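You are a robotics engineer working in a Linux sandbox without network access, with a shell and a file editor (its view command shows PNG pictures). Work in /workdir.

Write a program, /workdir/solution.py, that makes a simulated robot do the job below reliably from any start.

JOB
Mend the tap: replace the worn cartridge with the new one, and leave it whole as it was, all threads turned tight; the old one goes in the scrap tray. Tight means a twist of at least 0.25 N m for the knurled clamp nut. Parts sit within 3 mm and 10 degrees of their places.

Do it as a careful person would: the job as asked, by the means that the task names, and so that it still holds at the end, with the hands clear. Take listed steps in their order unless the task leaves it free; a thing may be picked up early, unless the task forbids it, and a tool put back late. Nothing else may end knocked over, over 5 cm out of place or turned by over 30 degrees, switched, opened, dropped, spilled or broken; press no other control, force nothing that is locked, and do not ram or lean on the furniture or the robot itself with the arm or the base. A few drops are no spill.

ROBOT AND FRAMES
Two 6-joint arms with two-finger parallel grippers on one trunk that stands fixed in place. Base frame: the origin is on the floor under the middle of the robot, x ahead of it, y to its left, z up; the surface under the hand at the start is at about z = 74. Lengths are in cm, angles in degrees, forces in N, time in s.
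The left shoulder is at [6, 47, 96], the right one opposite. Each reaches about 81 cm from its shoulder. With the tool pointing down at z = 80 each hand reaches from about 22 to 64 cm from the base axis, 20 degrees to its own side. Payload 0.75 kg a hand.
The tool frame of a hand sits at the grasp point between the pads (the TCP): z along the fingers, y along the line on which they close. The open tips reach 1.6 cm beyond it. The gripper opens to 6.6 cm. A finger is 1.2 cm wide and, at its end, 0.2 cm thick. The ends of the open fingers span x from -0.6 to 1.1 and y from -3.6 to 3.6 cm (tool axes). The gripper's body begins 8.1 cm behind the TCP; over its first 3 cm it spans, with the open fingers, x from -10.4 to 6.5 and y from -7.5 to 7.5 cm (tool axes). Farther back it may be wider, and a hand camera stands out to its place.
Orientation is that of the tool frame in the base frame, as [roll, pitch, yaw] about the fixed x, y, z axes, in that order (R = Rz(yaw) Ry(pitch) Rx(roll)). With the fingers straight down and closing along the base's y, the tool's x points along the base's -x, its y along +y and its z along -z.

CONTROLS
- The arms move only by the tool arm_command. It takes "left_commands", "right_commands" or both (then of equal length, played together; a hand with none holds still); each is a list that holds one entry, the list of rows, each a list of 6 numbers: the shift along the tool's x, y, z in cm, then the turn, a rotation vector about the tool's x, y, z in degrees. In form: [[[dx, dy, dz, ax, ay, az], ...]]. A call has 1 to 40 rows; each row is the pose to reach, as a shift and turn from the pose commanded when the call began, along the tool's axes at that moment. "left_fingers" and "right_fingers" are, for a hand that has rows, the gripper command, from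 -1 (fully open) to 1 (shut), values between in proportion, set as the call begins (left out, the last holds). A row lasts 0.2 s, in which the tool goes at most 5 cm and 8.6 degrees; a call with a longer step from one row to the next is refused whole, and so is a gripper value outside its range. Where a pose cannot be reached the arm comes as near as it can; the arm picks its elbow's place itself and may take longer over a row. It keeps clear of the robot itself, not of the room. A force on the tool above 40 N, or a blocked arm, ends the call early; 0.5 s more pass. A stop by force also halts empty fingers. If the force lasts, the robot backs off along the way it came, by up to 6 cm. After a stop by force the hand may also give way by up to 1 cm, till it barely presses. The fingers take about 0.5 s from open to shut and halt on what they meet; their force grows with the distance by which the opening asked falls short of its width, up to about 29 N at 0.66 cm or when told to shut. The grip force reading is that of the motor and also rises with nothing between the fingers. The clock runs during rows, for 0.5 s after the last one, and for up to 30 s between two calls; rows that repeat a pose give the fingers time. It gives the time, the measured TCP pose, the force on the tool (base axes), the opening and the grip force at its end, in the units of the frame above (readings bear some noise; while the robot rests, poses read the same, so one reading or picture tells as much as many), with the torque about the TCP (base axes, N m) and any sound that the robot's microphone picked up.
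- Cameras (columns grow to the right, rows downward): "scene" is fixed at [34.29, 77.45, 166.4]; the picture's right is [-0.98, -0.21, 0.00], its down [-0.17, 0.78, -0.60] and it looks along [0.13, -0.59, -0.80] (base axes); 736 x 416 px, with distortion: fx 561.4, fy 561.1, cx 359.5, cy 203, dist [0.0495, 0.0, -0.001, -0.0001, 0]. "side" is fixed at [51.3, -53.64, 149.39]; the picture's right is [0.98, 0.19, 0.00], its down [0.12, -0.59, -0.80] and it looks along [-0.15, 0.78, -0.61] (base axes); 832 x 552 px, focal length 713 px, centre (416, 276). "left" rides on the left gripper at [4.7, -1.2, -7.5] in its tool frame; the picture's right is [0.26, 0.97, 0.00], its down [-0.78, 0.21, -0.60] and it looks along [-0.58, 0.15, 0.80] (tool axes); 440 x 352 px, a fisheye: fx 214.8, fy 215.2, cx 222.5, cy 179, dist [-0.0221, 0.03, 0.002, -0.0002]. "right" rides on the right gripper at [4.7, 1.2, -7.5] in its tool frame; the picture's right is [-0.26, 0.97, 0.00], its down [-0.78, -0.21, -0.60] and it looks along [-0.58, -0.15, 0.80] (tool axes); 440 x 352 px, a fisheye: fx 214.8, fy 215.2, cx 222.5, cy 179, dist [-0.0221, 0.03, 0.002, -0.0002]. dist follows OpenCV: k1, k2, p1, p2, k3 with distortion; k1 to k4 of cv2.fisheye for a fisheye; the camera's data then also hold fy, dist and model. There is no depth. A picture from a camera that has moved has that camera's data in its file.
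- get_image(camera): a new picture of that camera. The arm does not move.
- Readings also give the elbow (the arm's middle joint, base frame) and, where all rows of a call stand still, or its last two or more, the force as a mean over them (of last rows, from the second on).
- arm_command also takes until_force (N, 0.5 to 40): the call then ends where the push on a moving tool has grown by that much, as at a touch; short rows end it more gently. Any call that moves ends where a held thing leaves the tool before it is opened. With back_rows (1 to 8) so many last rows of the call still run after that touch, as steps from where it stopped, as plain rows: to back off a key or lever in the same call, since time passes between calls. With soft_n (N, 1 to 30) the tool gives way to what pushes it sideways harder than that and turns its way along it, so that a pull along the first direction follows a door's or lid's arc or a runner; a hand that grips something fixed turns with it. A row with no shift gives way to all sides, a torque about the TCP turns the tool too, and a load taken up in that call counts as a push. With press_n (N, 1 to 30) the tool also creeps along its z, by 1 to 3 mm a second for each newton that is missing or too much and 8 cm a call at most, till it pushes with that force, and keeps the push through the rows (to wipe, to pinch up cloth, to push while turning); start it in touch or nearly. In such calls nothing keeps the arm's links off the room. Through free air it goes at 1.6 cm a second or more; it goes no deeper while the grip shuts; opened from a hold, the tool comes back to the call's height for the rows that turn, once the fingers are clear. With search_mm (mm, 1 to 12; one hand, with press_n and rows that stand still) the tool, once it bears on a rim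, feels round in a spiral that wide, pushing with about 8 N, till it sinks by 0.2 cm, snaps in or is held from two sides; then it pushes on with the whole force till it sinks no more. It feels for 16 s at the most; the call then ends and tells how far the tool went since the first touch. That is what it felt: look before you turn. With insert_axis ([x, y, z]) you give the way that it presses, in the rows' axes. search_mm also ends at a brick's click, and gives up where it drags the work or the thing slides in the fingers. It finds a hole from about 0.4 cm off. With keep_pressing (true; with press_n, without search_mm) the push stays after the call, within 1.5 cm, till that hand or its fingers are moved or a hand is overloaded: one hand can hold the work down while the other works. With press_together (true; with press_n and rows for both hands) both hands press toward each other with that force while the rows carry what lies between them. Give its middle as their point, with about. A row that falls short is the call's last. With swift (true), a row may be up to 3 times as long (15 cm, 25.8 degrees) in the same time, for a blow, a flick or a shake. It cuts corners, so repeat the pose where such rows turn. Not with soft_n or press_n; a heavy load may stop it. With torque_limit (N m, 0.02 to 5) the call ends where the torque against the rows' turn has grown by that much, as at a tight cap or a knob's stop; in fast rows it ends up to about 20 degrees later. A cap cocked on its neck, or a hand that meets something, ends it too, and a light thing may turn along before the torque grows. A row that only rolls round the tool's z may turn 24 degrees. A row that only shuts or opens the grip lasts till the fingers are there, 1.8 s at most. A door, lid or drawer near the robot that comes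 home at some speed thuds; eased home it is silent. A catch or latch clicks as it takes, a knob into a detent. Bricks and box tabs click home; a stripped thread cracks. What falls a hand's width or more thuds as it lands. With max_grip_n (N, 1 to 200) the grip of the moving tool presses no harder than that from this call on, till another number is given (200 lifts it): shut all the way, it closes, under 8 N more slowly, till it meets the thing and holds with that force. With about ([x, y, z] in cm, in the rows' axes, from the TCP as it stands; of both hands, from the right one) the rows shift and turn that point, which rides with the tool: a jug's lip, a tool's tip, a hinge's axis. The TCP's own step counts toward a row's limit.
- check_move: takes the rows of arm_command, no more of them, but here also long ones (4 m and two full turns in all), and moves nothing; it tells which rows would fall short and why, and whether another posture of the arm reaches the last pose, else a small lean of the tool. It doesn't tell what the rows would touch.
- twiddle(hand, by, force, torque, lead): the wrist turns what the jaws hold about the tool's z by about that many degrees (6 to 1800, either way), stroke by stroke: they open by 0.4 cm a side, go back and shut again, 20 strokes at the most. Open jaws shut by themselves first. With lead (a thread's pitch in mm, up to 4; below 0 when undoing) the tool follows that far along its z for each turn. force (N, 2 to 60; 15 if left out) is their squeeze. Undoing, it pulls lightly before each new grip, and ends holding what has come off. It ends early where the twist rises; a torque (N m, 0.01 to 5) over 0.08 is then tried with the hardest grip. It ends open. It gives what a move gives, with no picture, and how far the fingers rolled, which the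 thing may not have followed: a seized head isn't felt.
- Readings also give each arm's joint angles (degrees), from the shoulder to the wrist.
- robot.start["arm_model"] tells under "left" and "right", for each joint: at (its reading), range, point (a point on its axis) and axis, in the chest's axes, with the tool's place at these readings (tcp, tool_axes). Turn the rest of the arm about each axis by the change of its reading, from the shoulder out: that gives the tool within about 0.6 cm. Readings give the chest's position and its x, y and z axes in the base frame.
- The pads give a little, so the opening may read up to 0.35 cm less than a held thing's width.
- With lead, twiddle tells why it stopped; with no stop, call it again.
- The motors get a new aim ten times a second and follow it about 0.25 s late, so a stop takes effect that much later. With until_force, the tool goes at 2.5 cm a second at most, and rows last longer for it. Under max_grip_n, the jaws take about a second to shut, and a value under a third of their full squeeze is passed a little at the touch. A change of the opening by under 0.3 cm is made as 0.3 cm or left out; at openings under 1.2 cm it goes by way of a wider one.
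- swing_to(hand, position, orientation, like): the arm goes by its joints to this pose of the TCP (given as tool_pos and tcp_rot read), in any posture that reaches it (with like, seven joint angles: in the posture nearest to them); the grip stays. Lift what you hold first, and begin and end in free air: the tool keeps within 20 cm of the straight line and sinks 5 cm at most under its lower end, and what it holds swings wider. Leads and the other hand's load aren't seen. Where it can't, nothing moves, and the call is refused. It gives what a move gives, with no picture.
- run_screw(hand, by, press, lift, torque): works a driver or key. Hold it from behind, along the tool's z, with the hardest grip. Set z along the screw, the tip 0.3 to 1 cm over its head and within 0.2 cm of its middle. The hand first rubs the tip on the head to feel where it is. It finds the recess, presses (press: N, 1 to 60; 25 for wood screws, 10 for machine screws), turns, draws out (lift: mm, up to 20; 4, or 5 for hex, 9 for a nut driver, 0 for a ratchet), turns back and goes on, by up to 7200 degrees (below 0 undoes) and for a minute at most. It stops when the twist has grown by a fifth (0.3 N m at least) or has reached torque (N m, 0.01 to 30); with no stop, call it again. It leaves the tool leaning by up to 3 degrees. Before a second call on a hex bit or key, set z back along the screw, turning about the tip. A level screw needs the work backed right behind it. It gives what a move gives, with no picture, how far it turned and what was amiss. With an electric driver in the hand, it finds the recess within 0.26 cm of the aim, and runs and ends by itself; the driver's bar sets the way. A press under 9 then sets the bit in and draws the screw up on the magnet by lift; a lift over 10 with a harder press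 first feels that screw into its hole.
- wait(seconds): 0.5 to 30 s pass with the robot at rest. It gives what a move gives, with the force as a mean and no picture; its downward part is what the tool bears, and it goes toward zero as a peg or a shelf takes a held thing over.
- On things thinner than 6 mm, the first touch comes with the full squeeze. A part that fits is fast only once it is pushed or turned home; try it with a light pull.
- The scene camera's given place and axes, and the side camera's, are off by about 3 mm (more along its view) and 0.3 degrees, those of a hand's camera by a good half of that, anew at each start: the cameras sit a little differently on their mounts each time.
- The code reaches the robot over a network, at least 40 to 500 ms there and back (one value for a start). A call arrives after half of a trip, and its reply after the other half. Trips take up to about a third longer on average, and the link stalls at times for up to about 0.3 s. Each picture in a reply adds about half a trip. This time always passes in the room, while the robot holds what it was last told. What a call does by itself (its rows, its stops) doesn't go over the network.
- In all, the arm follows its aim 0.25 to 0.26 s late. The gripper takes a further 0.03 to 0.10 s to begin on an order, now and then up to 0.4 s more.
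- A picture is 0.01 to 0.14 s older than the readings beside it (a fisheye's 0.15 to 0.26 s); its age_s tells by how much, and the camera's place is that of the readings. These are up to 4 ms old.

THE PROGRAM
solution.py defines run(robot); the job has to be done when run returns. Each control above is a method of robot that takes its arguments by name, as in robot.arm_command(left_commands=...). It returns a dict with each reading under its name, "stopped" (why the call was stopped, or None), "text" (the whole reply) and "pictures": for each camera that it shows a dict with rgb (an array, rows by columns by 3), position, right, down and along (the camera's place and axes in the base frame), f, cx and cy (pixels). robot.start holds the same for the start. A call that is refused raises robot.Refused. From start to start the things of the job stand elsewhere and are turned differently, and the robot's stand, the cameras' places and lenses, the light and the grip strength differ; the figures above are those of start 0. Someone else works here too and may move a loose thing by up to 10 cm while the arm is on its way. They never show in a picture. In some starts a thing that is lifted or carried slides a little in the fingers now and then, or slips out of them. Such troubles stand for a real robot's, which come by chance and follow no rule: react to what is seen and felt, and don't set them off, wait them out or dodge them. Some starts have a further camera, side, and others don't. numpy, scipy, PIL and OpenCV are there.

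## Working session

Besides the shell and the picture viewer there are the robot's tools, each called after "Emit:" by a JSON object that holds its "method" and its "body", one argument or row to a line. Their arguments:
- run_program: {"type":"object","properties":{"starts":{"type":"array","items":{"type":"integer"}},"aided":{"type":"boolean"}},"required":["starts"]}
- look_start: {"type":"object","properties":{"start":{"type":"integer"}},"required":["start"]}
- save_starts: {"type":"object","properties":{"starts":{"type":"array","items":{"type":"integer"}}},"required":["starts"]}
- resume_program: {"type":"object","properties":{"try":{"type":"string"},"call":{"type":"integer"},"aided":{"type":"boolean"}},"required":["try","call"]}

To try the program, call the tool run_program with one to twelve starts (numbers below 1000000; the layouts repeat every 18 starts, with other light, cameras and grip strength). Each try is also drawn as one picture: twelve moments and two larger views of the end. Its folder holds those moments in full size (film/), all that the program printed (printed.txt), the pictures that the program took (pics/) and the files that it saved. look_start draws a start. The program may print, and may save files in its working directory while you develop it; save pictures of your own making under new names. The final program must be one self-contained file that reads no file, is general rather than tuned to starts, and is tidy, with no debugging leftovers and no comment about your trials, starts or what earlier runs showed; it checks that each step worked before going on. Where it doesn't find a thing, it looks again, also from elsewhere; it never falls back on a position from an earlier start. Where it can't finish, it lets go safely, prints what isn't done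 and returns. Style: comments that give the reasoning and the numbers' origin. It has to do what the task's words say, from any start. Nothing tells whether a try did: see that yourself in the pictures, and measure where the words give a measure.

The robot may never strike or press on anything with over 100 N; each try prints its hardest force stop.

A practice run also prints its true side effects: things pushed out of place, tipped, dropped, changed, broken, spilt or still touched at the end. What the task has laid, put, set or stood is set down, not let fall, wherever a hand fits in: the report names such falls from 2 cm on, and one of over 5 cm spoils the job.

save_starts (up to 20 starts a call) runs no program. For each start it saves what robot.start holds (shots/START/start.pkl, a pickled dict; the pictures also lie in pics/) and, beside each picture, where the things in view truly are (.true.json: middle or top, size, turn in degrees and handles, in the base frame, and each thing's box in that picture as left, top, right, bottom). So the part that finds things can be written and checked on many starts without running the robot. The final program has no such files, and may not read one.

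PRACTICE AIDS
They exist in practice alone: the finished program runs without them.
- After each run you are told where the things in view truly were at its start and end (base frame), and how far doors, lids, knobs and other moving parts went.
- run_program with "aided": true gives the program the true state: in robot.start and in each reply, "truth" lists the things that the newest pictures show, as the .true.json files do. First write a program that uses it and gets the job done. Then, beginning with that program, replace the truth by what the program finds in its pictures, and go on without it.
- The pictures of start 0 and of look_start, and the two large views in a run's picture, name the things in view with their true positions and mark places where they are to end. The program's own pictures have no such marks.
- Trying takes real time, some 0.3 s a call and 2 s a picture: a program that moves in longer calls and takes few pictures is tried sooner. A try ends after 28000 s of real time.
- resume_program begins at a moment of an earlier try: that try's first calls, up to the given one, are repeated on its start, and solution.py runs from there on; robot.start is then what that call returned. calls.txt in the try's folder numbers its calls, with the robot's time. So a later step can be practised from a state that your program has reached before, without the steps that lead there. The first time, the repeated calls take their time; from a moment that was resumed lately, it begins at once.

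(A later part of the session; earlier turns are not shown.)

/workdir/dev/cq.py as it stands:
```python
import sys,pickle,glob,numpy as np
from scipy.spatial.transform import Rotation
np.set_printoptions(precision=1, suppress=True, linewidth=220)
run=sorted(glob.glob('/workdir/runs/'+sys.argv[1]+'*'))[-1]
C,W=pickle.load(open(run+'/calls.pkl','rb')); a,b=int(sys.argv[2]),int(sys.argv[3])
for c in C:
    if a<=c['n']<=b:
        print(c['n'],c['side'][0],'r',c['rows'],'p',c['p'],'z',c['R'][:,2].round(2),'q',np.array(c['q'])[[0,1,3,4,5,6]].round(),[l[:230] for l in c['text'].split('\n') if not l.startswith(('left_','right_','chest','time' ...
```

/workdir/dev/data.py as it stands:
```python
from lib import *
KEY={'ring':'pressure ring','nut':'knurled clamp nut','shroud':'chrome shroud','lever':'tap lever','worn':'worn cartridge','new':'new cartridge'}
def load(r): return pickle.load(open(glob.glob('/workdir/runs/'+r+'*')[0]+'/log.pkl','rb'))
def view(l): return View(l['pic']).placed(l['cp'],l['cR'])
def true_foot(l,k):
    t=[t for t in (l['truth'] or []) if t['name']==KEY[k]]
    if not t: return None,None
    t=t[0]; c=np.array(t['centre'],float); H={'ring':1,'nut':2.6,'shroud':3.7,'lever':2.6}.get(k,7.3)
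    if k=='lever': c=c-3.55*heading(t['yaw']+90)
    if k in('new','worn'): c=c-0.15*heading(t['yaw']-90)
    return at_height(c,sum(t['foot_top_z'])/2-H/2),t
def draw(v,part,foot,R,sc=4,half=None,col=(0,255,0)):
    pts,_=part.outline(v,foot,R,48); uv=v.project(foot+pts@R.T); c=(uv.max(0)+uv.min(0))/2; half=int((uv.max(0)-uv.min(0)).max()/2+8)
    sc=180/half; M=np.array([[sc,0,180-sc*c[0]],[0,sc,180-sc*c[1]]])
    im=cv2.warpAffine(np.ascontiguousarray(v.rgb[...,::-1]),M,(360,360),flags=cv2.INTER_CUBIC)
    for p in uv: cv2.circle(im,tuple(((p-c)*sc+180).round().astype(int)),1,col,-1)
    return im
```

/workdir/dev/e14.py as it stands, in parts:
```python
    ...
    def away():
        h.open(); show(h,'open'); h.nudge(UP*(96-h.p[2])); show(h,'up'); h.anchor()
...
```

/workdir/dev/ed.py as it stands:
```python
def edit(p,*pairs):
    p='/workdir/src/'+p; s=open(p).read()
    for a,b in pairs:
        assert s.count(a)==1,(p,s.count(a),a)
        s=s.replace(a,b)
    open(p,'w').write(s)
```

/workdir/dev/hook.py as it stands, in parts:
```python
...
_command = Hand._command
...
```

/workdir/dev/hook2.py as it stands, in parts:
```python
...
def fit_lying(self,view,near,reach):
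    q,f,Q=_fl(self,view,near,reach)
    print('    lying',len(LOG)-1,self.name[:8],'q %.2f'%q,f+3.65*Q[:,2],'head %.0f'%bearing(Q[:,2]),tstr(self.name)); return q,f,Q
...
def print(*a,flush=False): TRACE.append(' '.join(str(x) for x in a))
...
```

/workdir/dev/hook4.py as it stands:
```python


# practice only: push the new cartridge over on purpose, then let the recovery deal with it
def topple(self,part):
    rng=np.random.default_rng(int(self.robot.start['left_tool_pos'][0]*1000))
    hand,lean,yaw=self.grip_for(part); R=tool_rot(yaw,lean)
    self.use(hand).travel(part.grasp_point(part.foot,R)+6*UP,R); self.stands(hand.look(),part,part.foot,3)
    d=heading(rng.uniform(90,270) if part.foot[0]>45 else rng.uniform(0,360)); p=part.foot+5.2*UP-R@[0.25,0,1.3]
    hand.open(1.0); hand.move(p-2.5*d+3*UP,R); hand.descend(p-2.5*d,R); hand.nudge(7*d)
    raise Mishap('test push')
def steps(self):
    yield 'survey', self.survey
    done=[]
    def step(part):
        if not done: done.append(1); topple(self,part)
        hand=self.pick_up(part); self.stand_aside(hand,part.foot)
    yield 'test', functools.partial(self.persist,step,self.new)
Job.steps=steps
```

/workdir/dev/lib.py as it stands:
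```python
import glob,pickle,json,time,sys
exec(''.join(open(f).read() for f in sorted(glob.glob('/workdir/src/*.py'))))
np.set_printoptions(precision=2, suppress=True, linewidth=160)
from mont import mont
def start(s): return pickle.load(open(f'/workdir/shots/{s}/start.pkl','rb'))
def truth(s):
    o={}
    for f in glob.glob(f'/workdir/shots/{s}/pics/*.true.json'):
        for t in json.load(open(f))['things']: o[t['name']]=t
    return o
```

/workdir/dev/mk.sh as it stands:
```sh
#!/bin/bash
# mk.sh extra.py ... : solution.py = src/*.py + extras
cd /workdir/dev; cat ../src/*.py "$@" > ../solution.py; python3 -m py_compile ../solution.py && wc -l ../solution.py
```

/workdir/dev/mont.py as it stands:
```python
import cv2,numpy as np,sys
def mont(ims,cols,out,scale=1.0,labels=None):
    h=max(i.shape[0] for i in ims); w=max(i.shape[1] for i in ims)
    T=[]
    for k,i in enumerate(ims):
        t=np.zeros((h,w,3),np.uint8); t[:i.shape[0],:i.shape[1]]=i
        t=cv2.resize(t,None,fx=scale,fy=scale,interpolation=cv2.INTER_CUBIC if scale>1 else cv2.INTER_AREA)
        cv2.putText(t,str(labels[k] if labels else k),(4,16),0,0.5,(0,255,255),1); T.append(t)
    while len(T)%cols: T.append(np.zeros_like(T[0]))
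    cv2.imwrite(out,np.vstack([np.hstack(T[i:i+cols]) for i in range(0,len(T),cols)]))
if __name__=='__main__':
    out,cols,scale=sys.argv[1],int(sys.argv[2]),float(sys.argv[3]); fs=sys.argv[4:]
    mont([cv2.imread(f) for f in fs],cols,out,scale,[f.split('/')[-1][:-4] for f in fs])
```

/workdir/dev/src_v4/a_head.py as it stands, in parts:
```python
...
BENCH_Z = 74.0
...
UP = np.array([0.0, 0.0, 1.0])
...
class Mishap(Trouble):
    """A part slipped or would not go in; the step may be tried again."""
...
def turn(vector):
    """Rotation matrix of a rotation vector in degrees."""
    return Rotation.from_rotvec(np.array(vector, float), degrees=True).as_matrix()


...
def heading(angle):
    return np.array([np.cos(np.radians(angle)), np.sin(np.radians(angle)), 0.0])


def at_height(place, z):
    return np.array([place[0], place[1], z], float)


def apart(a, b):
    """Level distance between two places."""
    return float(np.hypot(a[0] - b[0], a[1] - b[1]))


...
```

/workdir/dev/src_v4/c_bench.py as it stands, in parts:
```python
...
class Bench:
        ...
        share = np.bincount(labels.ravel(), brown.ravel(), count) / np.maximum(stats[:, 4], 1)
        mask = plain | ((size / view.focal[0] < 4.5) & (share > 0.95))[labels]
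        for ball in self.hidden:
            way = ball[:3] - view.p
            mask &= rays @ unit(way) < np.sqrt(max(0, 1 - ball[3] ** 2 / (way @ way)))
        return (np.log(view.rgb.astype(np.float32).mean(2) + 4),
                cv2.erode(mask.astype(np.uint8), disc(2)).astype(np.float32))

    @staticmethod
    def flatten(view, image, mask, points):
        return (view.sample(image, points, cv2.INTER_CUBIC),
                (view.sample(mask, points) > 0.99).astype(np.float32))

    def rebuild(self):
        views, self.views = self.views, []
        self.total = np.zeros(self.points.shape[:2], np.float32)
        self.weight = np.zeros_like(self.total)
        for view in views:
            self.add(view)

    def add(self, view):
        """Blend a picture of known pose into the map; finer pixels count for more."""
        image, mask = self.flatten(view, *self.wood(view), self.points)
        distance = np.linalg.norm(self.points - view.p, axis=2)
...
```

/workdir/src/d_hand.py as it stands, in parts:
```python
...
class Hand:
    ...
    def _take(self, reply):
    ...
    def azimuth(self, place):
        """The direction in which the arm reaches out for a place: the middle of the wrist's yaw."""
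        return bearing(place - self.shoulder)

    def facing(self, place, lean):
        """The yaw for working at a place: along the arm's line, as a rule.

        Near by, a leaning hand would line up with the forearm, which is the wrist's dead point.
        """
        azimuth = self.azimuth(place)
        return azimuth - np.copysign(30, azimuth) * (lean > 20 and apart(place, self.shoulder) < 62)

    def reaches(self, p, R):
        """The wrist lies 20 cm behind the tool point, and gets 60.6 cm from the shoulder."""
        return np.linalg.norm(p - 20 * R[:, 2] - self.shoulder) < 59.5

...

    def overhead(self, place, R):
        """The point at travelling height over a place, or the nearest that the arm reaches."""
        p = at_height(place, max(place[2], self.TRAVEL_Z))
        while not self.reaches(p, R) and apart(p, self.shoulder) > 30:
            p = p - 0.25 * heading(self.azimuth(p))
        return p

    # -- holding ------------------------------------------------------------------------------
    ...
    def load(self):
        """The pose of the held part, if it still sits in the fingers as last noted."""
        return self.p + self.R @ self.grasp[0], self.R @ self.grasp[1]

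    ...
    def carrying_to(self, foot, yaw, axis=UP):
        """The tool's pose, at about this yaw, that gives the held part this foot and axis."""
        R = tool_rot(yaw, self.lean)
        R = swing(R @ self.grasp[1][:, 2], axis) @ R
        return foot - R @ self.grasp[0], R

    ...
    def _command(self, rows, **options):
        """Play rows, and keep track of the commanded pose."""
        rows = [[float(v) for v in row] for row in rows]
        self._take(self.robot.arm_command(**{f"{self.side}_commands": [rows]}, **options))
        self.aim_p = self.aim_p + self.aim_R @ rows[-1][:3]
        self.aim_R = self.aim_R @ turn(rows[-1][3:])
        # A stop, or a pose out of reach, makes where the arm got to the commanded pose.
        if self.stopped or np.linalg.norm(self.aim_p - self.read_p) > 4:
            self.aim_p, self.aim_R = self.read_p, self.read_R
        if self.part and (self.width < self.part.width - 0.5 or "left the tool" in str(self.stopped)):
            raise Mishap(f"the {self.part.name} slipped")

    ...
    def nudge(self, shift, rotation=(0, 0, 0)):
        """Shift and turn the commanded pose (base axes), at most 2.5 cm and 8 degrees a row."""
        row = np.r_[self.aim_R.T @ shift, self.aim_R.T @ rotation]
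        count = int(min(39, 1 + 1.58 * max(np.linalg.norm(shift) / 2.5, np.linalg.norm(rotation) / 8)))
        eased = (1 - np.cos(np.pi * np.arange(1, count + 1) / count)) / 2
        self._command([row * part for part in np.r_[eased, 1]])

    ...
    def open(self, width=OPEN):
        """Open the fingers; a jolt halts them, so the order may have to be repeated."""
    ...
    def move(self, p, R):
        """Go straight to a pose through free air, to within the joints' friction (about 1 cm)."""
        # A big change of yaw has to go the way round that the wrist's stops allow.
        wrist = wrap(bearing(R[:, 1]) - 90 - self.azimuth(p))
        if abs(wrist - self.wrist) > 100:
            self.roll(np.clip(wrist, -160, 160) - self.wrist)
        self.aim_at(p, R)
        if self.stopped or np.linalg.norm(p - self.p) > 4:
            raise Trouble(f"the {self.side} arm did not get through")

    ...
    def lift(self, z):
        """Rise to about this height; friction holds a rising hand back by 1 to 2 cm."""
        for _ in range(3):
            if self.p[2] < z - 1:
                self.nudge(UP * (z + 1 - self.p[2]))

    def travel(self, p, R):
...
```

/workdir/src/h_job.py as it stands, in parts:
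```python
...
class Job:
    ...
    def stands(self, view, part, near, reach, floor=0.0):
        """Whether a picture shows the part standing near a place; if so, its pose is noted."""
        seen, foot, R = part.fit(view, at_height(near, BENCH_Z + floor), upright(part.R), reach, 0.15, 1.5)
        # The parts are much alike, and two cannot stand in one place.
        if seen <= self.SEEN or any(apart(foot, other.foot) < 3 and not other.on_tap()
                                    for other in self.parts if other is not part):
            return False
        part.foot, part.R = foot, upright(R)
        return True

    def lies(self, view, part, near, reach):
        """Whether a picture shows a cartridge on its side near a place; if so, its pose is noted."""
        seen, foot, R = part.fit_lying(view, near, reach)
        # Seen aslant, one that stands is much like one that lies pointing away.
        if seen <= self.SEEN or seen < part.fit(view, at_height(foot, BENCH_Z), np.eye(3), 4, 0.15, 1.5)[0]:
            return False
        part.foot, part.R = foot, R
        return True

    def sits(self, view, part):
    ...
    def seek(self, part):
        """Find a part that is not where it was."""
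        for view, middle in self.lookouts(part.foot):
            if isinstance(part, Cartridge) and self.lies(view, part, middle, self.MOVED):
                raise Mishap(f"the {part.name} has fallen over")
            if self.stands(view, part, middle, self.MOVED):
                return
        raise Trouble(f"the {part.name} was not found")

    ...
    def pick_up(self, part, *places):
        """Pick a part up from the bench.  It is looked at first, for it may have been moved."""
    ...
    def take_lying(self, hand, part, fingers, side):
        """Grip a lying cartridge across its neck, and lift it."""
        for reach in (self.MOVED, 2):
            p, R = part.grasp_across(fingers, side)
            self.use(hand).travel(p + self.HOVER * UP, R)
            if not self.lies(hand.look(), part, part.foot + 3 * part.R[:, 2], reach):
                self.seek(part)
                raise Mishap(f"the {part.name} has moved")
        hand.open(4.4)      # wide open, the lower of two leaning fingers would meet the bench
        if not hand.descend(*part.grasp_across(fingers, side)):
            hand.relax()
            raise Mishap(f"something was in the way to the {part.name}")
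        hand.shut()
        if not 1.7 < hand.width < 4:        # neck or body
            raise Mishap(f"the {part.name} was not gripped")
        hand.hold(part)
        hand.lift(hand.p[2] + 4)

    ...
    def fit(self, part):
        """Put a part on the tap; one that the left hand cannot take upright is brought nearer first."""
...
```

View /workdir/runs/030_start5/film.png

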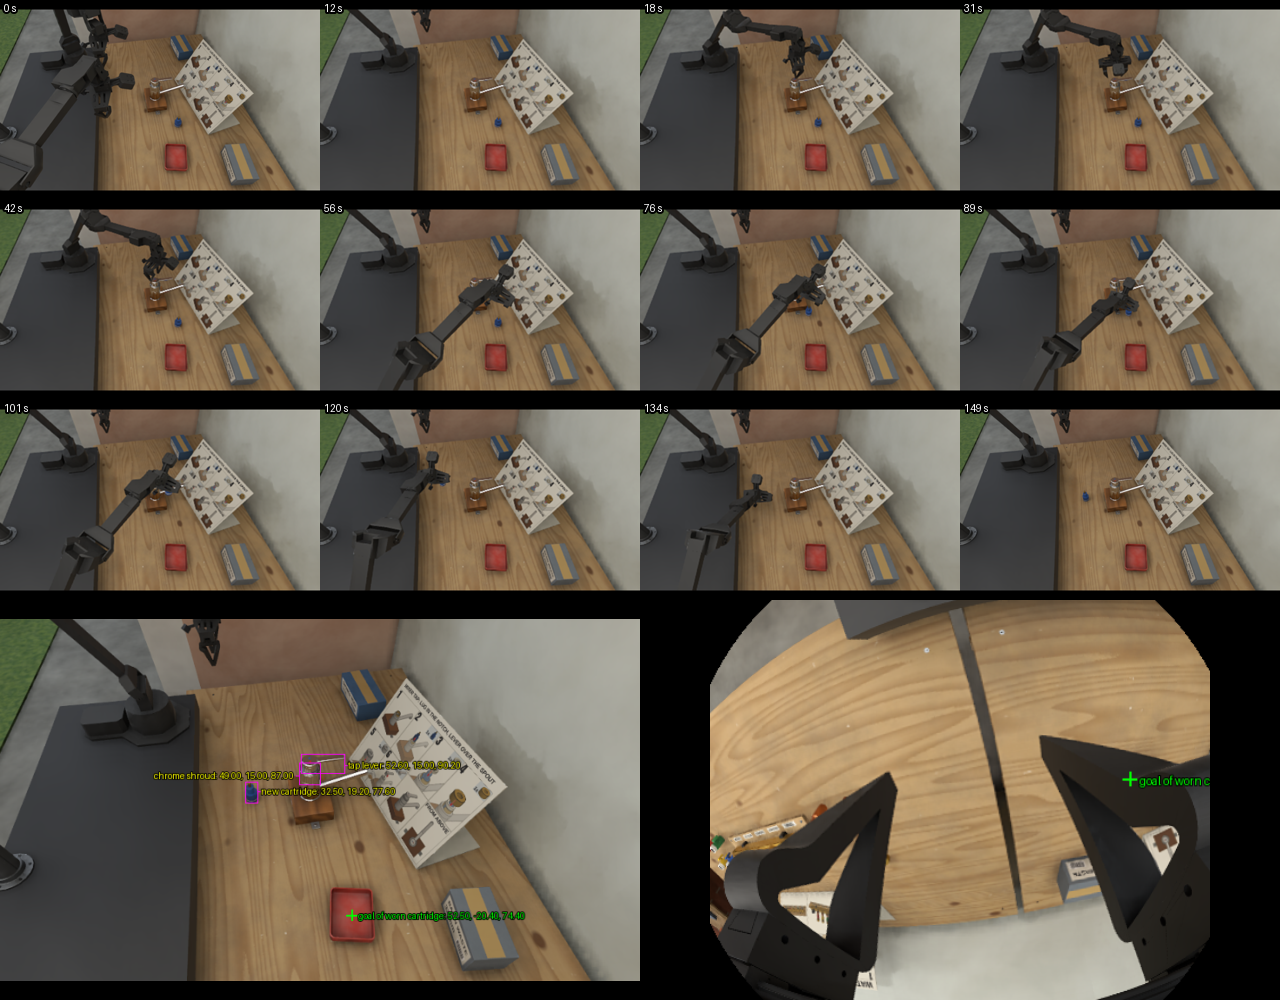

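```bash
cd /workdir/dev && python3 - <<'EOF'
from ed import edit
edit('d_hand.py',
('''        self._take(self.robot.arm_command(**{f"{self.side}_commands": [rows]}, **options))
''','''        reply = self.robot.arm_command(**{f"{self.side}_commands": [rows]}, **options)
        self._take(reply)
'''),
('''        if self.stopped or np.linalg.norm(self.aim_p - self.read_p) > 4:''','''        if self.stopped or "out of reach" in reply["text"]:'''),
('''to within the joints' friction (about 1 cm)."""''','''to within the joints' friction (1 to 4 cm)."""'''),
("np.linalg.norm(p - self.p) > 4:","np.linalg.norm(p - self.p) > 7:"),
("friction holds a rising hand back by 1 to 2 cm.","friction holds a rising hand back by 1 to 4 cm."))
s=open('hook4.py').read()
a=s.index("    hand,lean,yaw=self.grip_for"); b=s.index("    raise Mishap")
s=s[:a]+'''    hand=self.pick_up(part); foot=hand.load()[0]; yaw=hand.facing(foot,hand.lean)+(rng.uniform(-80,80) if hand.lean==0 else 0)
    sg=1 if hand is self.left else -1
    hand.move(*hand.carrying_to(at_height(foot,BENCH_Z+5),yaw))
    p,R=hand.p,hand.R; hand.move(p,turn(-sg*52*heading(yaw))@R); self.new.foot=hand.load()[0]; hand.open()
'''+s[b:]
open('hook4.py','w').write(s)
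EOF
./mk.sh hook.py hook2.py hook4.py
```

```text
1812 ../solution.py
```

Emit:
{"method": "run_program", "body": {
  "starts": [0,3,5,8,13,14],
  "aided": true
}}

```text
start 0: the program ran to its end; ended at 130 s after 60 calls; force stops 0; side effects: none; picture: runs/031_start0/film.png
truly, at the start (base frame, cm): new cartridge middle [35.6, -4.1, 77.6], turned 40.0 degrees; chrome shroud middle [49.0, 25.0, 87.0], turned -90.0 degrees; tap lever middle [52.6, 25.0, 90.2], turned -90.0 degrees; mixer scrap top [37.2, 12.4, 74.4], turned -74.0 degrees; scrap tray middle [37.2, 12.4, 75.2], turned -74.0 degrees
truly, at the end (base frame, cm): new cartridge middle [28.5, -2.1, 77.6], turned 42.0 degrees; chrome shroud middle [49.0, 25.0, 87.0], turned -90.0 degrees; tap lever middle [52.6, 25.0, 90.2], turned -90.0 degrees; mixer scrap top [37.2, 12.4, 74.4], turned -74.0 degrees
test push; trying again
The tap is mended, and the worn cartridge is in the scrap tray.

start 3: the program ran to its end; ended at 101 s after 51 calls; force stops 0; side effects: none; picture: runs/031_start3/film.png
truly, at the start (base frame, cm): new cartridge middle [60.7, 5.8, 77.6], turned 14.0 degrees; chrome shroud middle [49.0, 20.0, 87.0], turned -90.0 degrees; tap lever middle [52.6, 20.0, 90.2], turned -90.0 degrees; mixer scrap top [41.4, -5.4, 74.4], turned -24.0 degrees; scrap tray middle [41.4, -5.4, 75.2], turned -24.0 degrees
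truly, at the end (base frame, cm): new cartridge middle [53.6, 6.5, 75.8], turned 32.0 degrees; chrome shroud middle [49.0, 20.0, 87.0], turned -90.0 degrees; tap lever middle [52.6, 20.0, 90.2], turned -90.0 degrees; mixer scrap top [41.4, -5.4, 74.4], turned -24.0 degrees; scrap tray middle [41.4, -5.4, 75.2], turned -24.0 degrees; leaflet middle [77.4, 26.4, 87.3], turned -86.0 degrees; basin waste carton middle [78.0, -24.0, 78.0], turned -96.0 degrees
test push; trying again
the new cartridge has fallen over; trying again
Stopped: the left arm did not get through.  Not done: test.

start 5: the program ran to its end; ended at 278 s after 133 calls; force stops 0; side effects: none; picture: runs/031_start5/film.png
truly, at the start (base frame, cm): new cartridge middle [58.1, -3.1, 77.6], turned 28.0 degrees; chrome shroud middle [49.0, 15.0, 87.0], turned -90.0 degrees; tap lever middle [52.6, 15.0, 90.2], turned -90.0 degrees; mixer scrap top [52.5, -20.4, 74.4], turned -103.0 degrees; scrap tray middle [52.5, -20.4, 75.2], turned -103.0 degrees
truly, at the end (base frame, cm): new cartridge middle [34.2, 1.2, 77.6], turned -65.0 degrees; chrome shroud middle [49.0, 15.0, 87.0], turned -90.0 degrees; tap lever middle [52.6, 15.0, 90.2], turned -90.0 degrees; mixer scrap top [52.5, -20.4, 74.4], turned -103.0 degrees
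test push; trying again
the new cartridge has fallen over; trying again
The tap is mended, and the worn cartridge is in the scrap tray.

start 8: the program ran to its end; ended at 215 s after 117 calls; force stops 0; side effects: none; picture: runs/031_start8/film.png
truly, at the start (base frame, cm): new cartridge middle [35.1, -2.9, 77.6], turned -114.0 degrees; chrome shroud middle [49.0, 15.0, 87.0], turned -90.0 degrees; tap lever middle [52.6, 15.0, 90.2], turned -90.0 degrees; mixer scrap top [63.5, -9.2, 74.4], turned -120.0 degrees
truly, at the end (base frame, cm): new cartridge middle [33.2, 2.8, 77.6], turned -50.0 degrees; chrome shroud middle [49.0, 15.0, 87.0], turned -90.0 degrees; tap lever middle [52.6, 15.0, 90.2], turned -90.0 degrees; mixer scrap top [63.5, -9.2, 74.4], turned -120.0 degrees
test push; trying again
the new cartridge has fallen over; trying again
The tap is mended, and the worn cartridge is in the scrap tray.

start 13: the program ran to its end; ended at 251 s after 126 calls; force stops 0; side effects: none; picture: runs/031_start13/film.png
truly, at the start (base frame, cm): new cartridge middle [41.4, 0.0, 77.6], turned -100.0 degrees; chrome shroud middle [49.0, 25.0, 87.0], turned -90.0 degrees; tap lever middle [52.6, 25.0, 90.2], turned -90.0 degrees; mixer scrap top [54.1, 2.0, 74.4], turned -145.0 degrees; scrap tray middle [54.1, 2.0, 75.2], turned -145.0 degrees
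truly, at the end (base frame, cm): new cartridge middle [31.3, -0.5, 77.6], turned -119.0 degrees; chrome shroud middle [49.0, 25.0, 87.0], turned -90.0 degrees; tap lever middle [52.6, 25.0, 90.2], turned -90.0 degrees; mixer scrap top [54.1, 2.0, 74.4], turned -145.0 degrees
test push; trying again
the new cartridge has fallen over; trying again
The tap is mended, and the worn cartridge is in the scrap tray.

start 14: the program ran to its end; ended at 229 s after 122 calls; force stops 0; side effects: none; picture: runs/031_start14/film.png
truly, at the start (base frame, cm): new cartridge middle [42.0, 5.2, 77.6], turned 106.0 degrees; chrome shroud middle [49.0, 20.0, 87.0], turned -90.0 degrees; tap lever middle [52.6, 20.0, 90.2], turned -90.0 degrees; mixer scrap top [56.3, 1.4, 74.4], turned -34.0 degrees; scrap tray middle [56.3, 1.4, 75.2], turned -34.0 degrees
truly, at the end (base frame, cm): new cartridge middle [33.8, 2.1, 77.6], turned 127.0 degrees; chrome shroud middle [49.0, 20.0, 87.0], turned -90.0 degrees; tap lever middle [52.6, 20.0, 90.2], turned -90.0 degrees; mixer scrap top [56.3, 1.4, 74.4], turned -34.0 degrees
test push; trying again
the new cartridge has fallen over; trying again
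The tap is mended, and the worn cartridge is in the scrap tray.
```

```bash
cd /workdir && for s in 3 5; do echo == $s; tail -n +8 runs/031_start$s/trace.txt | cut -c1-150; done; python3 dev/cq.py 031_start3 36 51 | cut -c1-300 | sed 's/"[a-z]* joints allow[^"]*"//'; grep -h lying runs/031_start{8,13,14}/trace.txt | grep -v '>'
```

```text
== 3
> recover new cartridge n 34 t 69 wall 74
> pick_up new cartridge n 37 t 74 wall 79
    fit 7 new cart q 0.00 [58.33  3.76 73.99] d [ 1.34  1.99 -0.01] tilt 0.1 yaw 0.0 T [53.6, 6.5] y32 t90 z73.3
    fit 7 new cart q 0.00 [67.28  4.86 74.02] d [10.3   3.09  0.02] tilt 0.2 yaw -0.0 T [53.6, 6.5] y32 t90 z73.3
> seek new cartridge n 41 t 80 wall 87
    lying 8 new cart q 0.73 [53.87  7.45 75.69] head 122 T [53.6, 6.5] y32 t90 z73.3
    fit 8 new cart q 0.57 [53.09  6.35 73.98] d [-2.7   1.99 -0.02] tilt 0.3 yaw 0.0 T [53.6, 6.5] y32 t90 z73.3
the new cartridge has fallen over; trying again
> recover new cartridge n 44 t 87 wall 97
> pick_up new cartridge n 48 t 95 wall 104
> stand_up new cartridge n 48 t 95 wall 104
> take_lying new cartridge n 48 t 95 wall 104
   STOP 50 stopped in row 10 (left hand): the arm was blocked
Stopped: the left arm did not get through.  Not done: test.
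> leave n 50 t 100 wall 109
wall 111 {'get_image': (10, 10), 'arm_command': (41, 87)}
== 5
> recover new cartridge n 36 t 77 wall 78
> pick_up new cartridge n 39 t 80 wall 82
    fit 7 new cart q 0.38 [52.95  1.96 73.98] d [-1.54  1.79 -0.02] tilt 0.2 yaw 0.0 T [52.6, 3.0] y30 t90 z73.7
    fit 7 new cart q 0.36 [52.94  1.96 73.99] d [-1.55  1.79 -0.01] tilt 0.2 yaw -0.0 T [52.6, 3.0] y30 t90 z73.7
> seek new cartridge n 44 t 100 wall 102
    lying 8 new cart q 0.75 [52.58  3.16 75.69] head 119 T [52.6, 3.0] y30 t90 z73.7
    fit 8 new cart q 0.52 [52.83  2.37 74.  ] d [-1.55  2.39  0.  ] tilt 0.4 yaw -0.0 T [52.6, 3.0] y30 t90 z73.7
the new cartridge has fallen over; trying again
> recover new cartridge n 47 t 106 wall 113
> pick_up new cartridge n 49 t 111 wall 118
> stand_up new cartridge n 49 t 111 wall 118
> take_lying new cartridge n 49 t 111 wall 118
    lying 9 new cart q 0.67 [52.55  3.16 75.83] head 121 T [52.6, 3.0] y30 t90 z73.7
    fit 9 new cart q 0.39 [53.17  1.38 73.99] d [-1.24  1.36 -0.01] tilt 0.3 yaw 0.0 T [52.6, 3.0] y30 t90 z73.7
    lying 10 new cart q 0.78 [52.46  3.18 76.01] head 122 T [52.6, 3.0] y30 t90 z73.7
    fit 10 new cart q 0.42 [53.15  1.36 74.  ] d [-1.23  1.27  0.  ] tilt 0.4 yaw 0.0 T [52.6, 3.0] y30 t90 z73.7
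    press 3   4s d [ 0.07  0.16 -2.41] F [-0.3 -0.4  6.4] | anchored d [ 0.   -0.01  0.  ] F [4.5 7.5 2.5] foot [38.79  3.64 76.22] w 2.06
    press 3   5s d [0.12 0.2  0.  ] F [ 0.7 -0.2  4.8] | anchored d [0. 0. 0.] F [3.5 7.7 0. ] foot [38.91  3.84 76.27] w 2.06
> take_lying new cartridge n 84 t 181 wall 202
    lying 11 new cart q 0.75 [36.02  2.55 75.82] head -165 T [36.0, 2.4] y105 t90 z73.7
    fit 11 new cart q 0.50 [36.86  2.96 73.99] d [-2.68 -0.54 -0.01] tilt 0.1 yaw 0.0 T [36.0, 2.4] y105 t90 z73.7
    lying 12 new cart q 0.75 [36.07  2.58 75.71] head -165 T [36.0, 2.4] y105 t90 z73.7
    fit 12 new cart q 0.45 [36.91  2.9  74.01] d [-2.69 -0.6   0.01] tilt 0.3 yaw -0.0 T [36.0, 2.4] y105 t90 z73.7
    press 3   4s d [ 0.07  0.1  -3.05] F [-1.4 -4.2  5. ] | anchored d [0. 0. 0.] F [ 0.   3.4 -2.2] foot [34.13  1.92 74.11] w 2.06
    fit 13 new cart q 0.70 [34.14  1.79 73.97] d [ 0.02 -0.14 -0.03] tilt 0.3 yaw -179.7 T [33.9, 1.6] y-65 t0 z74.0
    fit 14 new cart q 0.75 [34.2   1.73 74.  ] d [ 0.06 -0.06  0.03] tilt 0.8 yaw -179.6 T [33.9, 1.6] y-65 t0 z74.0
    grip left 0 calls 8 w 2.06 j6 -2 held [ 0.07 -0.01  5.39] F [-2.3  3.   2.8]
> stand_aside new cartridge n 121 t 253 wall 288
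    fit 15 new cart q 0.68 [35.78 -0.22 91.83] d [-0.    0.    0.04] tilt 1.4 yaw -179.9 T [35.4, -0.4] y-66 t1 z91.9
    fit 15 new cart q 0.72 [35.93 -0.35 92.03] d [ 0.16 -0.14  0.25] tilt 4.3 yaw -179.8 T [35.4, -0.4] y-66 t1 z91.9
> set_down new cartridge n 125 t 257 wall 296
    press 3   5s d [ 0.07 -0.12 -3.16] F [-0.8  3.1  6.6] | anchored d [-0.01  0.    0.01] F [ 2.7 -4.8  0.4] foot [34.51  1.58 73.94] w 2.06
    fit 16 new cart q 0.84 [34.47  1.37 74.  ] d [-0.04 -0.21  0.  ] tilt 0.4 yaw -179.9 T [34.2, 1.2] y-65 t0 z74.0
The tap is mended, and the worn cartridge is in the scrap tray.
> leave n 131 t 269 wall 311
wall 320 {'arm_command': (111, 267), 'get_image': (18, 15), 'swing_to': (4, 5)}
36 l r 5 p [60.3  7.5 87.3] z [ 0.  -0.9 -0.5] q [ 22.  61.  45.  65.  61. -22.] [, 'the left wrist leant on something, up to 22 N']
37 l r 4 p [60.4  7.5 91.8] z [ 0.  -0.9 -0.5] q [ 22.  58.  43.  63.  64. -16.] []
38 l r 4 p [60.2  7.6 96.2] z [ 0.  -0.9 -0.5] q [22. 56. 38. 60. 67. -9.] []
39 l r 12 p [57.   1.8 96.6] z [ 0.4 -0.4 -0.8] q [41. 51. 33.  2. 62.  2.] []
40 l r 8 p [57.2  1.7 87.5] z [ 0.4 -0.4 -0.8] q [41. 53. 48.  3. 44.  1.] []
42 l r 9 p [57.2  1.6 98.3] z [ 0.4 -0.4 -0.8] q [41. 52. 30.  2. 63.  2.] []
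43 l r 9 p [48.1  9.2 96.4] z [-0.  -0.1 -1. ] q [ 41.  50.  29.   4. 100.   1.] []
45 l r 2 p [48.1  9.2 96.4] z [-0.  -0.1 -1. ] q [ 41.  50.  29.   4. 100.   1.] []
46 l r 5 p [48.1  9.3 99.3] z [-0.  -0.1 -1. ] q [ 41.  56.  13.   4. 110.   2.] ['left hand out of reach, approached as far as the arm can: row 3 (row 3: the arm is stretched; short by 1.8 cm and 0.0 degrees)', ]
47 l r 3 p [48.   9.4 98.8] z [-0.  -0.1 -1. ] q [ 41.  57.  11.   4. 112.   2.] ['left hand out of reach, approached as far as the arm can: row 1 (row 1: the arm is stretched; short by 0.6 cm and 0.0 degrees)', ]
48 l r 3 p [47.9  9.5 98.6] z [-0.  -0.1 -1. ] q [ 41.  57.  11.   4. 112.   2.] ['left hand out of reach, approached as far as the arm can: row 1 (row 1: the arm is stretched; short by 1.1 cm and 0.0 degrees)', ]
49 l r 7 p [ 53.3   7.2 100. ] z [ 0.2 -0.2 -0.9] q [ 39.  61.   1.   5. 100. -18.] []
50 l r 10 p [53.8  6.8 96.4] z [ 0.2 -0.2 -1. ] q [ 38.  65.   1.   5.  98. -18.] [, 'stopped in row 10 (left hand): the arm was blocked; the commanded pose is now the measured one']
51 l r 33 p [53.8  6.8 96.4] z [ 0.2 -0.2 -1. ] q [ 38.  65.   2.   5.  98. -18.] ['left hand out of reach, approached as far as the arm can: row 2 (row 2: joint 3 at its end (1 is at the shoulder); short by 0.4 cm and 0.0 degrees)', ]
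    lying 8 new cart q 0.84 [31.04  2.47 75.79] head 147 T [30.3, 1.5] y-124 t90 z73.1
    lying 9 new cart q 0.79 [31.08  2.42 75.7 ] head 147 T [30.3, 1.5] y-124 t90 z73.1
    lying 10 new cart q 0.81 [31.06  2.43 75.74] head 147 T [30.3, 1.5] y-124 t90 z73.1
    lying 11 new cart q 0.80 [34.14  2.33 75.84] head 76 T [33.3, 1.2] y166 t90 z73.1
    lying 12 new cart q 0.81 [34.12  2.32 75.81] head 76 T [33.3, 1.2] y166 t90 z73.1
    lying 9 new cart q 0.00 [ 35.65 -11.61  75.77] head -165 T [35.4, -12.0] y-75 t90 z73.1
    lying 10 new cart q 0.81 [ 36.28 -11.41  75.8 ] head -166 T [35.4, -12.0] y-75 t90 z73.1
    lying 11 new cart q 0.77 [ 36.28 -11.41  75.72] head -165 T [35.4, -12.0] y-75 t90 z73.1
    lying 12 new cart q 0.85 [ 36.3  -11.38  75.7 ] head -165 T [35.4, -12.0] y-75 t90 z73.1
    lying 13 new cart q 0.80 [31.93  0.91 75.72] head -75 T [31.1, 0.6] y15 t90 z73.1
    lying 14 new cart q 0.82 [31.93  0.9  75.78] head -75 T [31.1, 0.6] y15 t90 z73.1
    lying 10 new cart q 0.82 [42.33 -3.29 75.99] head -88 T [42.1, -3.1] y-175 t90 z73.3
    lying 11 new cart q 0.81 [42.36 -3.23 75.87] head -86 T [42.1, -3.1] y-175 t90 z73.3
    lying 12 new cart q 0.71 [42.37 -3.23 75.85] head -85 T [42.1, -3.1] y-175 t90 z73.3
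    lying 13 new cart q 0.81 [34.17  0.55 75.84] head 76 T [33.6, 0.5] y-15 t90 z73.3
    lying 14 new cart q 0.73 [34.17  0.49 75.74] head 75 T [33.6, 0.5] y-15 t90 z73.3
```

```bash
cd /workdir/dev && python3 - <<'EOF'
from lib import *
print(sorted({tuple(truth(s)['chrome shroud']['centre'][:2]) for s in range(18) if 'chrome shroud' in truth(s)}))
EOF
cat > t33.py <<'EOF'
from data import *
import sys
for r in sys.argv[1:]:
    L=load(r); out=[]
    for i,l in enumerate(L):
        for name,foot,R,aside,h,tilt,q,f,Q in l.get('fits',[])[:1]:
            if 'Cart' in name and foot[2]<76 and aside>1:
                p=globals()[name](); p.foot=foot; v=view(l); t=time.time(); ql,fl,Rl=p.fit_lying(v,foot,aside+3); dt=time.time()-t
                far=p.fit_lying(v,foot,14)[0] if name[0]=='W' else 0
                out.append('%s%d up %.2f ly %.2f far %.2f (%.0fs)'%(name[0],i,q,ql,far,dt))
    print(r,'; '.join(out),flush=True)
EOF
(python3 t33.py 028_start20 028_start30 028_start32 028_start36 028_start37 028_start39 > /tmp/a1 & python3 t33.py 028_start4{0,1,2,3,4,5} > /tmp/a2; wait; cat /tmp/a1 /tmp/a2)
```

```text
[(49.0, 15.0), (49.0, 20.0), (49.0, 25.0), (54.0, 20.0), (54.0, 25.0)]
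028_start20 W20 up 0.82 ly 0.44 far 0.50 (2s); W21 up 0.79 ly 0.55 far 0.48 (2s); W24 up 0.82 ly 0.45 far 0.62 (2s); N26 up 0.66 ly 0.00 far 0.00 (2s); N27 up 0.74 ly 0.00 far 0.00 (2s)
028_start30 W21 up 0.76 ly 0.52 far 0.48 (2s); W22 up 0.73 ly 0.53 far 0.48 (2s); W25 up 0.78 ly 0.48 far 0.49 (2s); N27 up 0.84 ly 0.00 far 0.00 (2s); N28 up 0.71 ly 0.00 far 0.00 (2s)
028_start32 W20 up 0.76 ly 0.49 far 0.56 (2s); W21 up 0.75 ly 0.47 far 0.56 (2s); W24 up 0.75 ly 0.47 far 0.47 (2s); N26 up 0.82 ly 0.00 far 0.00 (2s); N27 up 0.75 ly 0.00 far 0.00 (2s); N29 up 0.71 ly 0.00 far 0.00 (2s)
028_start36 W20 up 0.81 ly 0.35 far 0.40 (2s); N22 up 0.81 ly 0.00 far 0.00 (2s); N25 up 0.80 ly 0.00 far 0.00 (2s); N26 up 0.84 ly 0.00 far 0.00 (2s); N27 up 0.72 ly 0.40 far 0.00 (2s)
028_start37 W21 up 0.83 ly 0.41 far 0.43 (2s); W22 up 0.73 ly 0.56 far 0.60 (2s); W25 up 0.81 ly 0.48 far 0.48 (2s); N27 up 0.82 ly 0.00 far 0.00 (2s); N28 up 0.84 ly 0.00 far 0.00 (2s)
028_start39 W20 up 0.82 ly 0.56 far 0.56 (2s); W21 up 0.78 ly 0.44 far 0.54 (2s); W24 up 0.80 ly 0.43 far 0.51 (2s); N26 up 0.77 ly 0.00 far 0.00 (2s); N29 up 0.77 ly 0.00 far 0.00 (2s); N30 up 0.77 ly 0.00 far 0.00 (2s); N31 up 0.61 ly 0.00 far 0.00 (2s); N33 up 0.00 ly 0.00 far 0.00 (2s); N34 up 0.00 ly 0.82 far 0.00 (3s); N35 up 0.49 ly 0.77 far 0.00 (3s); N36 up 0.00 ly 0.69 far 0.00 (3s); N37 up 0.00 ly 0.00 far 0.00 (3s); N38 up 0.00 ly 0.00 far 0.00 (3s); N39 up 0.49 ly 0.00 far 0.00 (3s); N40 up 0.00 ly 0.00 far 0.00 (3s); N41 up 0.00 ly 0.00 far 0.00 (3s); N42 up 0.00 ly 0.00 far 0.00 (3s)
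028_start40 W20 up 0.79 ly 0.54 far 0.49 (2s); W21 up 0.81 ly 0.49 far 0.46 (2s); W24 up 0.82 ly 0.54 far 0.56 (2s); N26 up 0.82 ly 0.00 far 0.00 (2s); N29 up 0.80 ly 0.00 far 0.00 (2s); N30 up 0.81 ly 0.00 far 0.00 (2s); N31 up 0.70 ly 0.00 far 0.00 (2s)
028_start41 W20 up 0.78 ly 0.53 far 0.60 (2s); W21 up 0.75 ly 0.39 far 0.53 (2s); W24 up 0.89 ly 0.37 far 0.43 (2s); N26 up 0.79 ly 0.00 far 0.00 (2s); N29 up 0.68 ly 0.39 far 0.00 (2s); N30 up 0.81 ly 0.00 far 0.00 (2s); N31 up 0.63 ly 0.00 far 0.00 (2s)
028_start42 W21 up 0.81 ly 0.42 far 0.46 (2s); W22 up 0.79 ly 0.46 far 0.57 (2s); W25 up 0.84 ly 0.37 far 0.54 (2s); N27 up 0.80 ly 0.00 far 0.00 (2s); N29 up 0.00 ly 0.00 far 0.00 (2s); N30 up 0.78 ly 0.00 far 0.00 (2s); N33 up 0.77 ly 0.00 far 0.00 (2s); N34 up 0.73 ly 0.00 far 0.00 (2s); N35 up 0.82 ly 0.00 far 0.00 (2s)
028_start43 W22 up 0.81 ly 0.53 far 0.54 (2s); W23 up 0.82 ly 0.44 far 0.57 (2s); W26 up 0.79 ly 0.00 far 0.39 (2s); N28 up 0.86 ly 0.49 far 0.00 (2s); N31 up 0.74 ly 0.00 far 0.00 (2s); N32 up 0.73 ly 0.00 far 0.00 (2s); N33 up 0.68 ly 0.00 far 0.00 (2s)
028_start44 W22 up 0.83 ly 0.54 far 0.52 (2s); W23 up 0.74 ly 0.50 far 0.52 (2s); W26 up 0.73 ly 0.55 far 0.53 (2s); N28 up 0.84 ly 0.00 far 0.00 (2s); N31 up 0.82 ly 0.00 far 0.00 (2s); N32 up 0.68 ly 0.00 far 0.00 (2s); N33 up 0.79 ly 0.00 far 0.00 (2s)
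028_start45 W20 up 0.81 ly 0.44 far 0.50 (2s); W21 up 0.86 ly 0.47 far 0.46 (2s); W24 up 0.76 ly 0.40 far 0.42 (2s); N26 up 0.81 ly 0.00 far 0.00 (2s); N29 up 0.75 ly 0.34 far 0.00 (2s); N30 up 0.79 ly 0.00 far 0.00 (2s); N31 up 0.78 ly 0.00 far 0.00 (2s)
```

```bash
cd /workdir/dev && python3 - <<'EOF'
from ed import edit
edit('h_job.py',
('''        # The parts are much alike, and two''','''        # Seen aslant, a cartridge that lies is much like one that stands.
        if isinstance(part, Cartridge) and seen < 0.7 and self.lies(view, part, near, reach + 3, max(seen, 0.65)):
            raise Mishap(f"the {part.name} has fallen over")
        # The parts are much alike, and two'''),
('''    def lies(self, view, part, near, reach):
        """Whether a picture shows a cartridge on its side near a place; if so, its pose is noted."""
        seen, foot, R = part.fit_lying(view, near, reach)
        # Seen aslant, one that stands is much like one that lies pointing away.
        if seen <= self.SEEN or seen < part.fit(view, at_height(foot, BENCH_Z), np.eye(3), 4, 0.15, 1.5)[0]:
            return False
        part.foot, part.R = foot, R
        return True
''','''    @staticmethod
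    def lies(view, part, near, reach, least):
        """Whether a picture shows a cartridge on its side this well; if so, its pose is noted."""
        seen, foot, R = part.fit_lying(view, near, reach)
        if seen > least:
            part.foot, part.R = foot, R
        return seen > least
'''),
('''            if isinstance(part, Cartridge) and self.lies(view, part, middle, self.MOVED):
                raise Mishap(f"the {part.name} has fallen over")
''',''),
("part.foot + 3 * part.R[:, 2], reach):","part.foot + 3 * part.R[:, 2], reach, 0.6):"),
)
edit('d_hand.py',
('''        for _ in range(3):
            if self.p[2] < z - 1:
                self.nudge(UP * (z + 1 - self.p[2]))
''','''        z = min(z, self.TRAVEL_Z - 1)
        for _ in range(3):
            if self.p[2] < z - 1:
                self.nudge(self.within_reach(at_height(self.p, z + 1), self.R) - self.p)
'''),
('''    def overhead(self, place, R):
        """The point at travelling height over a place, or the nearest that the arm reaches."""
        p = at_height(place, max(place[2], self.TRAVEL_Z))
        while not self.reaches(p, R) and apart(p, self.shoulder) > 30:
            p = p - 0.25 * heading(self.azimuth(p))
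        return p
''','''    def within_reach(self, p, R):
        """A point, drawn toward the shoulder as far as the arm needs."""
        while not self.reaches(p, R) and apart(p, self.shoulder) > 30:
            p = p - 0.25 * heading(self.azimuth(p))
        return p

    def overhead(self, place, R):
        """The point at travelling height over a place, or the nearest that the arm reaches."""
        return self.within_reach(at_height(place, max(place[2], self.TRAVEL_Z)), R)
'''))
EOF
grep -n "lift(" ../src/*.py
```

```text
../src/d_hand.py:218:    def lift(self, z):
../src/h_job.py:292:                hand.lift(hand.p[2] + 4)
../src/h_job.py:327:        hand.lift(hand.p[2] + self.HOVER)
../src/h_job.py:385:        hand.lift(hand.p[2] + 4.5)
../src/h_job.py:408:        hand.lift(hand.p[2] + 4)
../src/h_job.py:437:        hand.lift(hand.p[2] + 4)
../src/h_job.py:445:        hand.lift(hand.p[2] + self.HOVER)
../src/h_job.py:526:                hand.lift(hand.p[2] + 4)
```

```bash
cd /workdir/dev && cat > hook5.py <<'EOF'


# practice only: lose every part once, to exercise the recovery
_pick=Job.pick_up; LOST=set()
def pick_up(self,part,*places):
    hand=_pick(self,part,*places)
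    if part.name in LOST: return hand
    LOST.add(part.name); rng=np.random.default_rng(int(self.robot.start['left_tool_pos'][0]*1000)+len(LOST)); foot=hand.load()[0]
    if isinstance(part,Cartridge):
        yaw=hand.facing(foot,hand.lean)+(rng.uniform(-80,80) if hand.lean==0 else 0); sg=1 if hand is self.left else -1
        hand.move(*hand.carrying_to(at_height(foot,BENCH_Z+6),yaw))
        hand.move(hand.p,turn(sg*rng.choice([-1,-1 if hand.lean else 1])*55*heading(yaw))@hand.R); part.foot=hand.load()[0]; hand.open()
    else:
        hand.lift(BENCH_Z+rng.uniform(10,20)); part.foot=at_height(hand.load()[0],BENCH_Z); hand.part=None
        d=hand.aim_R.T@(heading(rng.uniform(0,360))*1.2+UP*0.5)
        hand._command([np.r_[d*i,0,0,0] for i in (1,2,3,4)],**{hand.side+'_fingers':-1})
    raise Mishap('test loss of '+part.name)
Job.pick_up=pick_up
EOF
./mk.sh hook.py hook2.py hook5.py
```

```text
1816 ../solution.py
```

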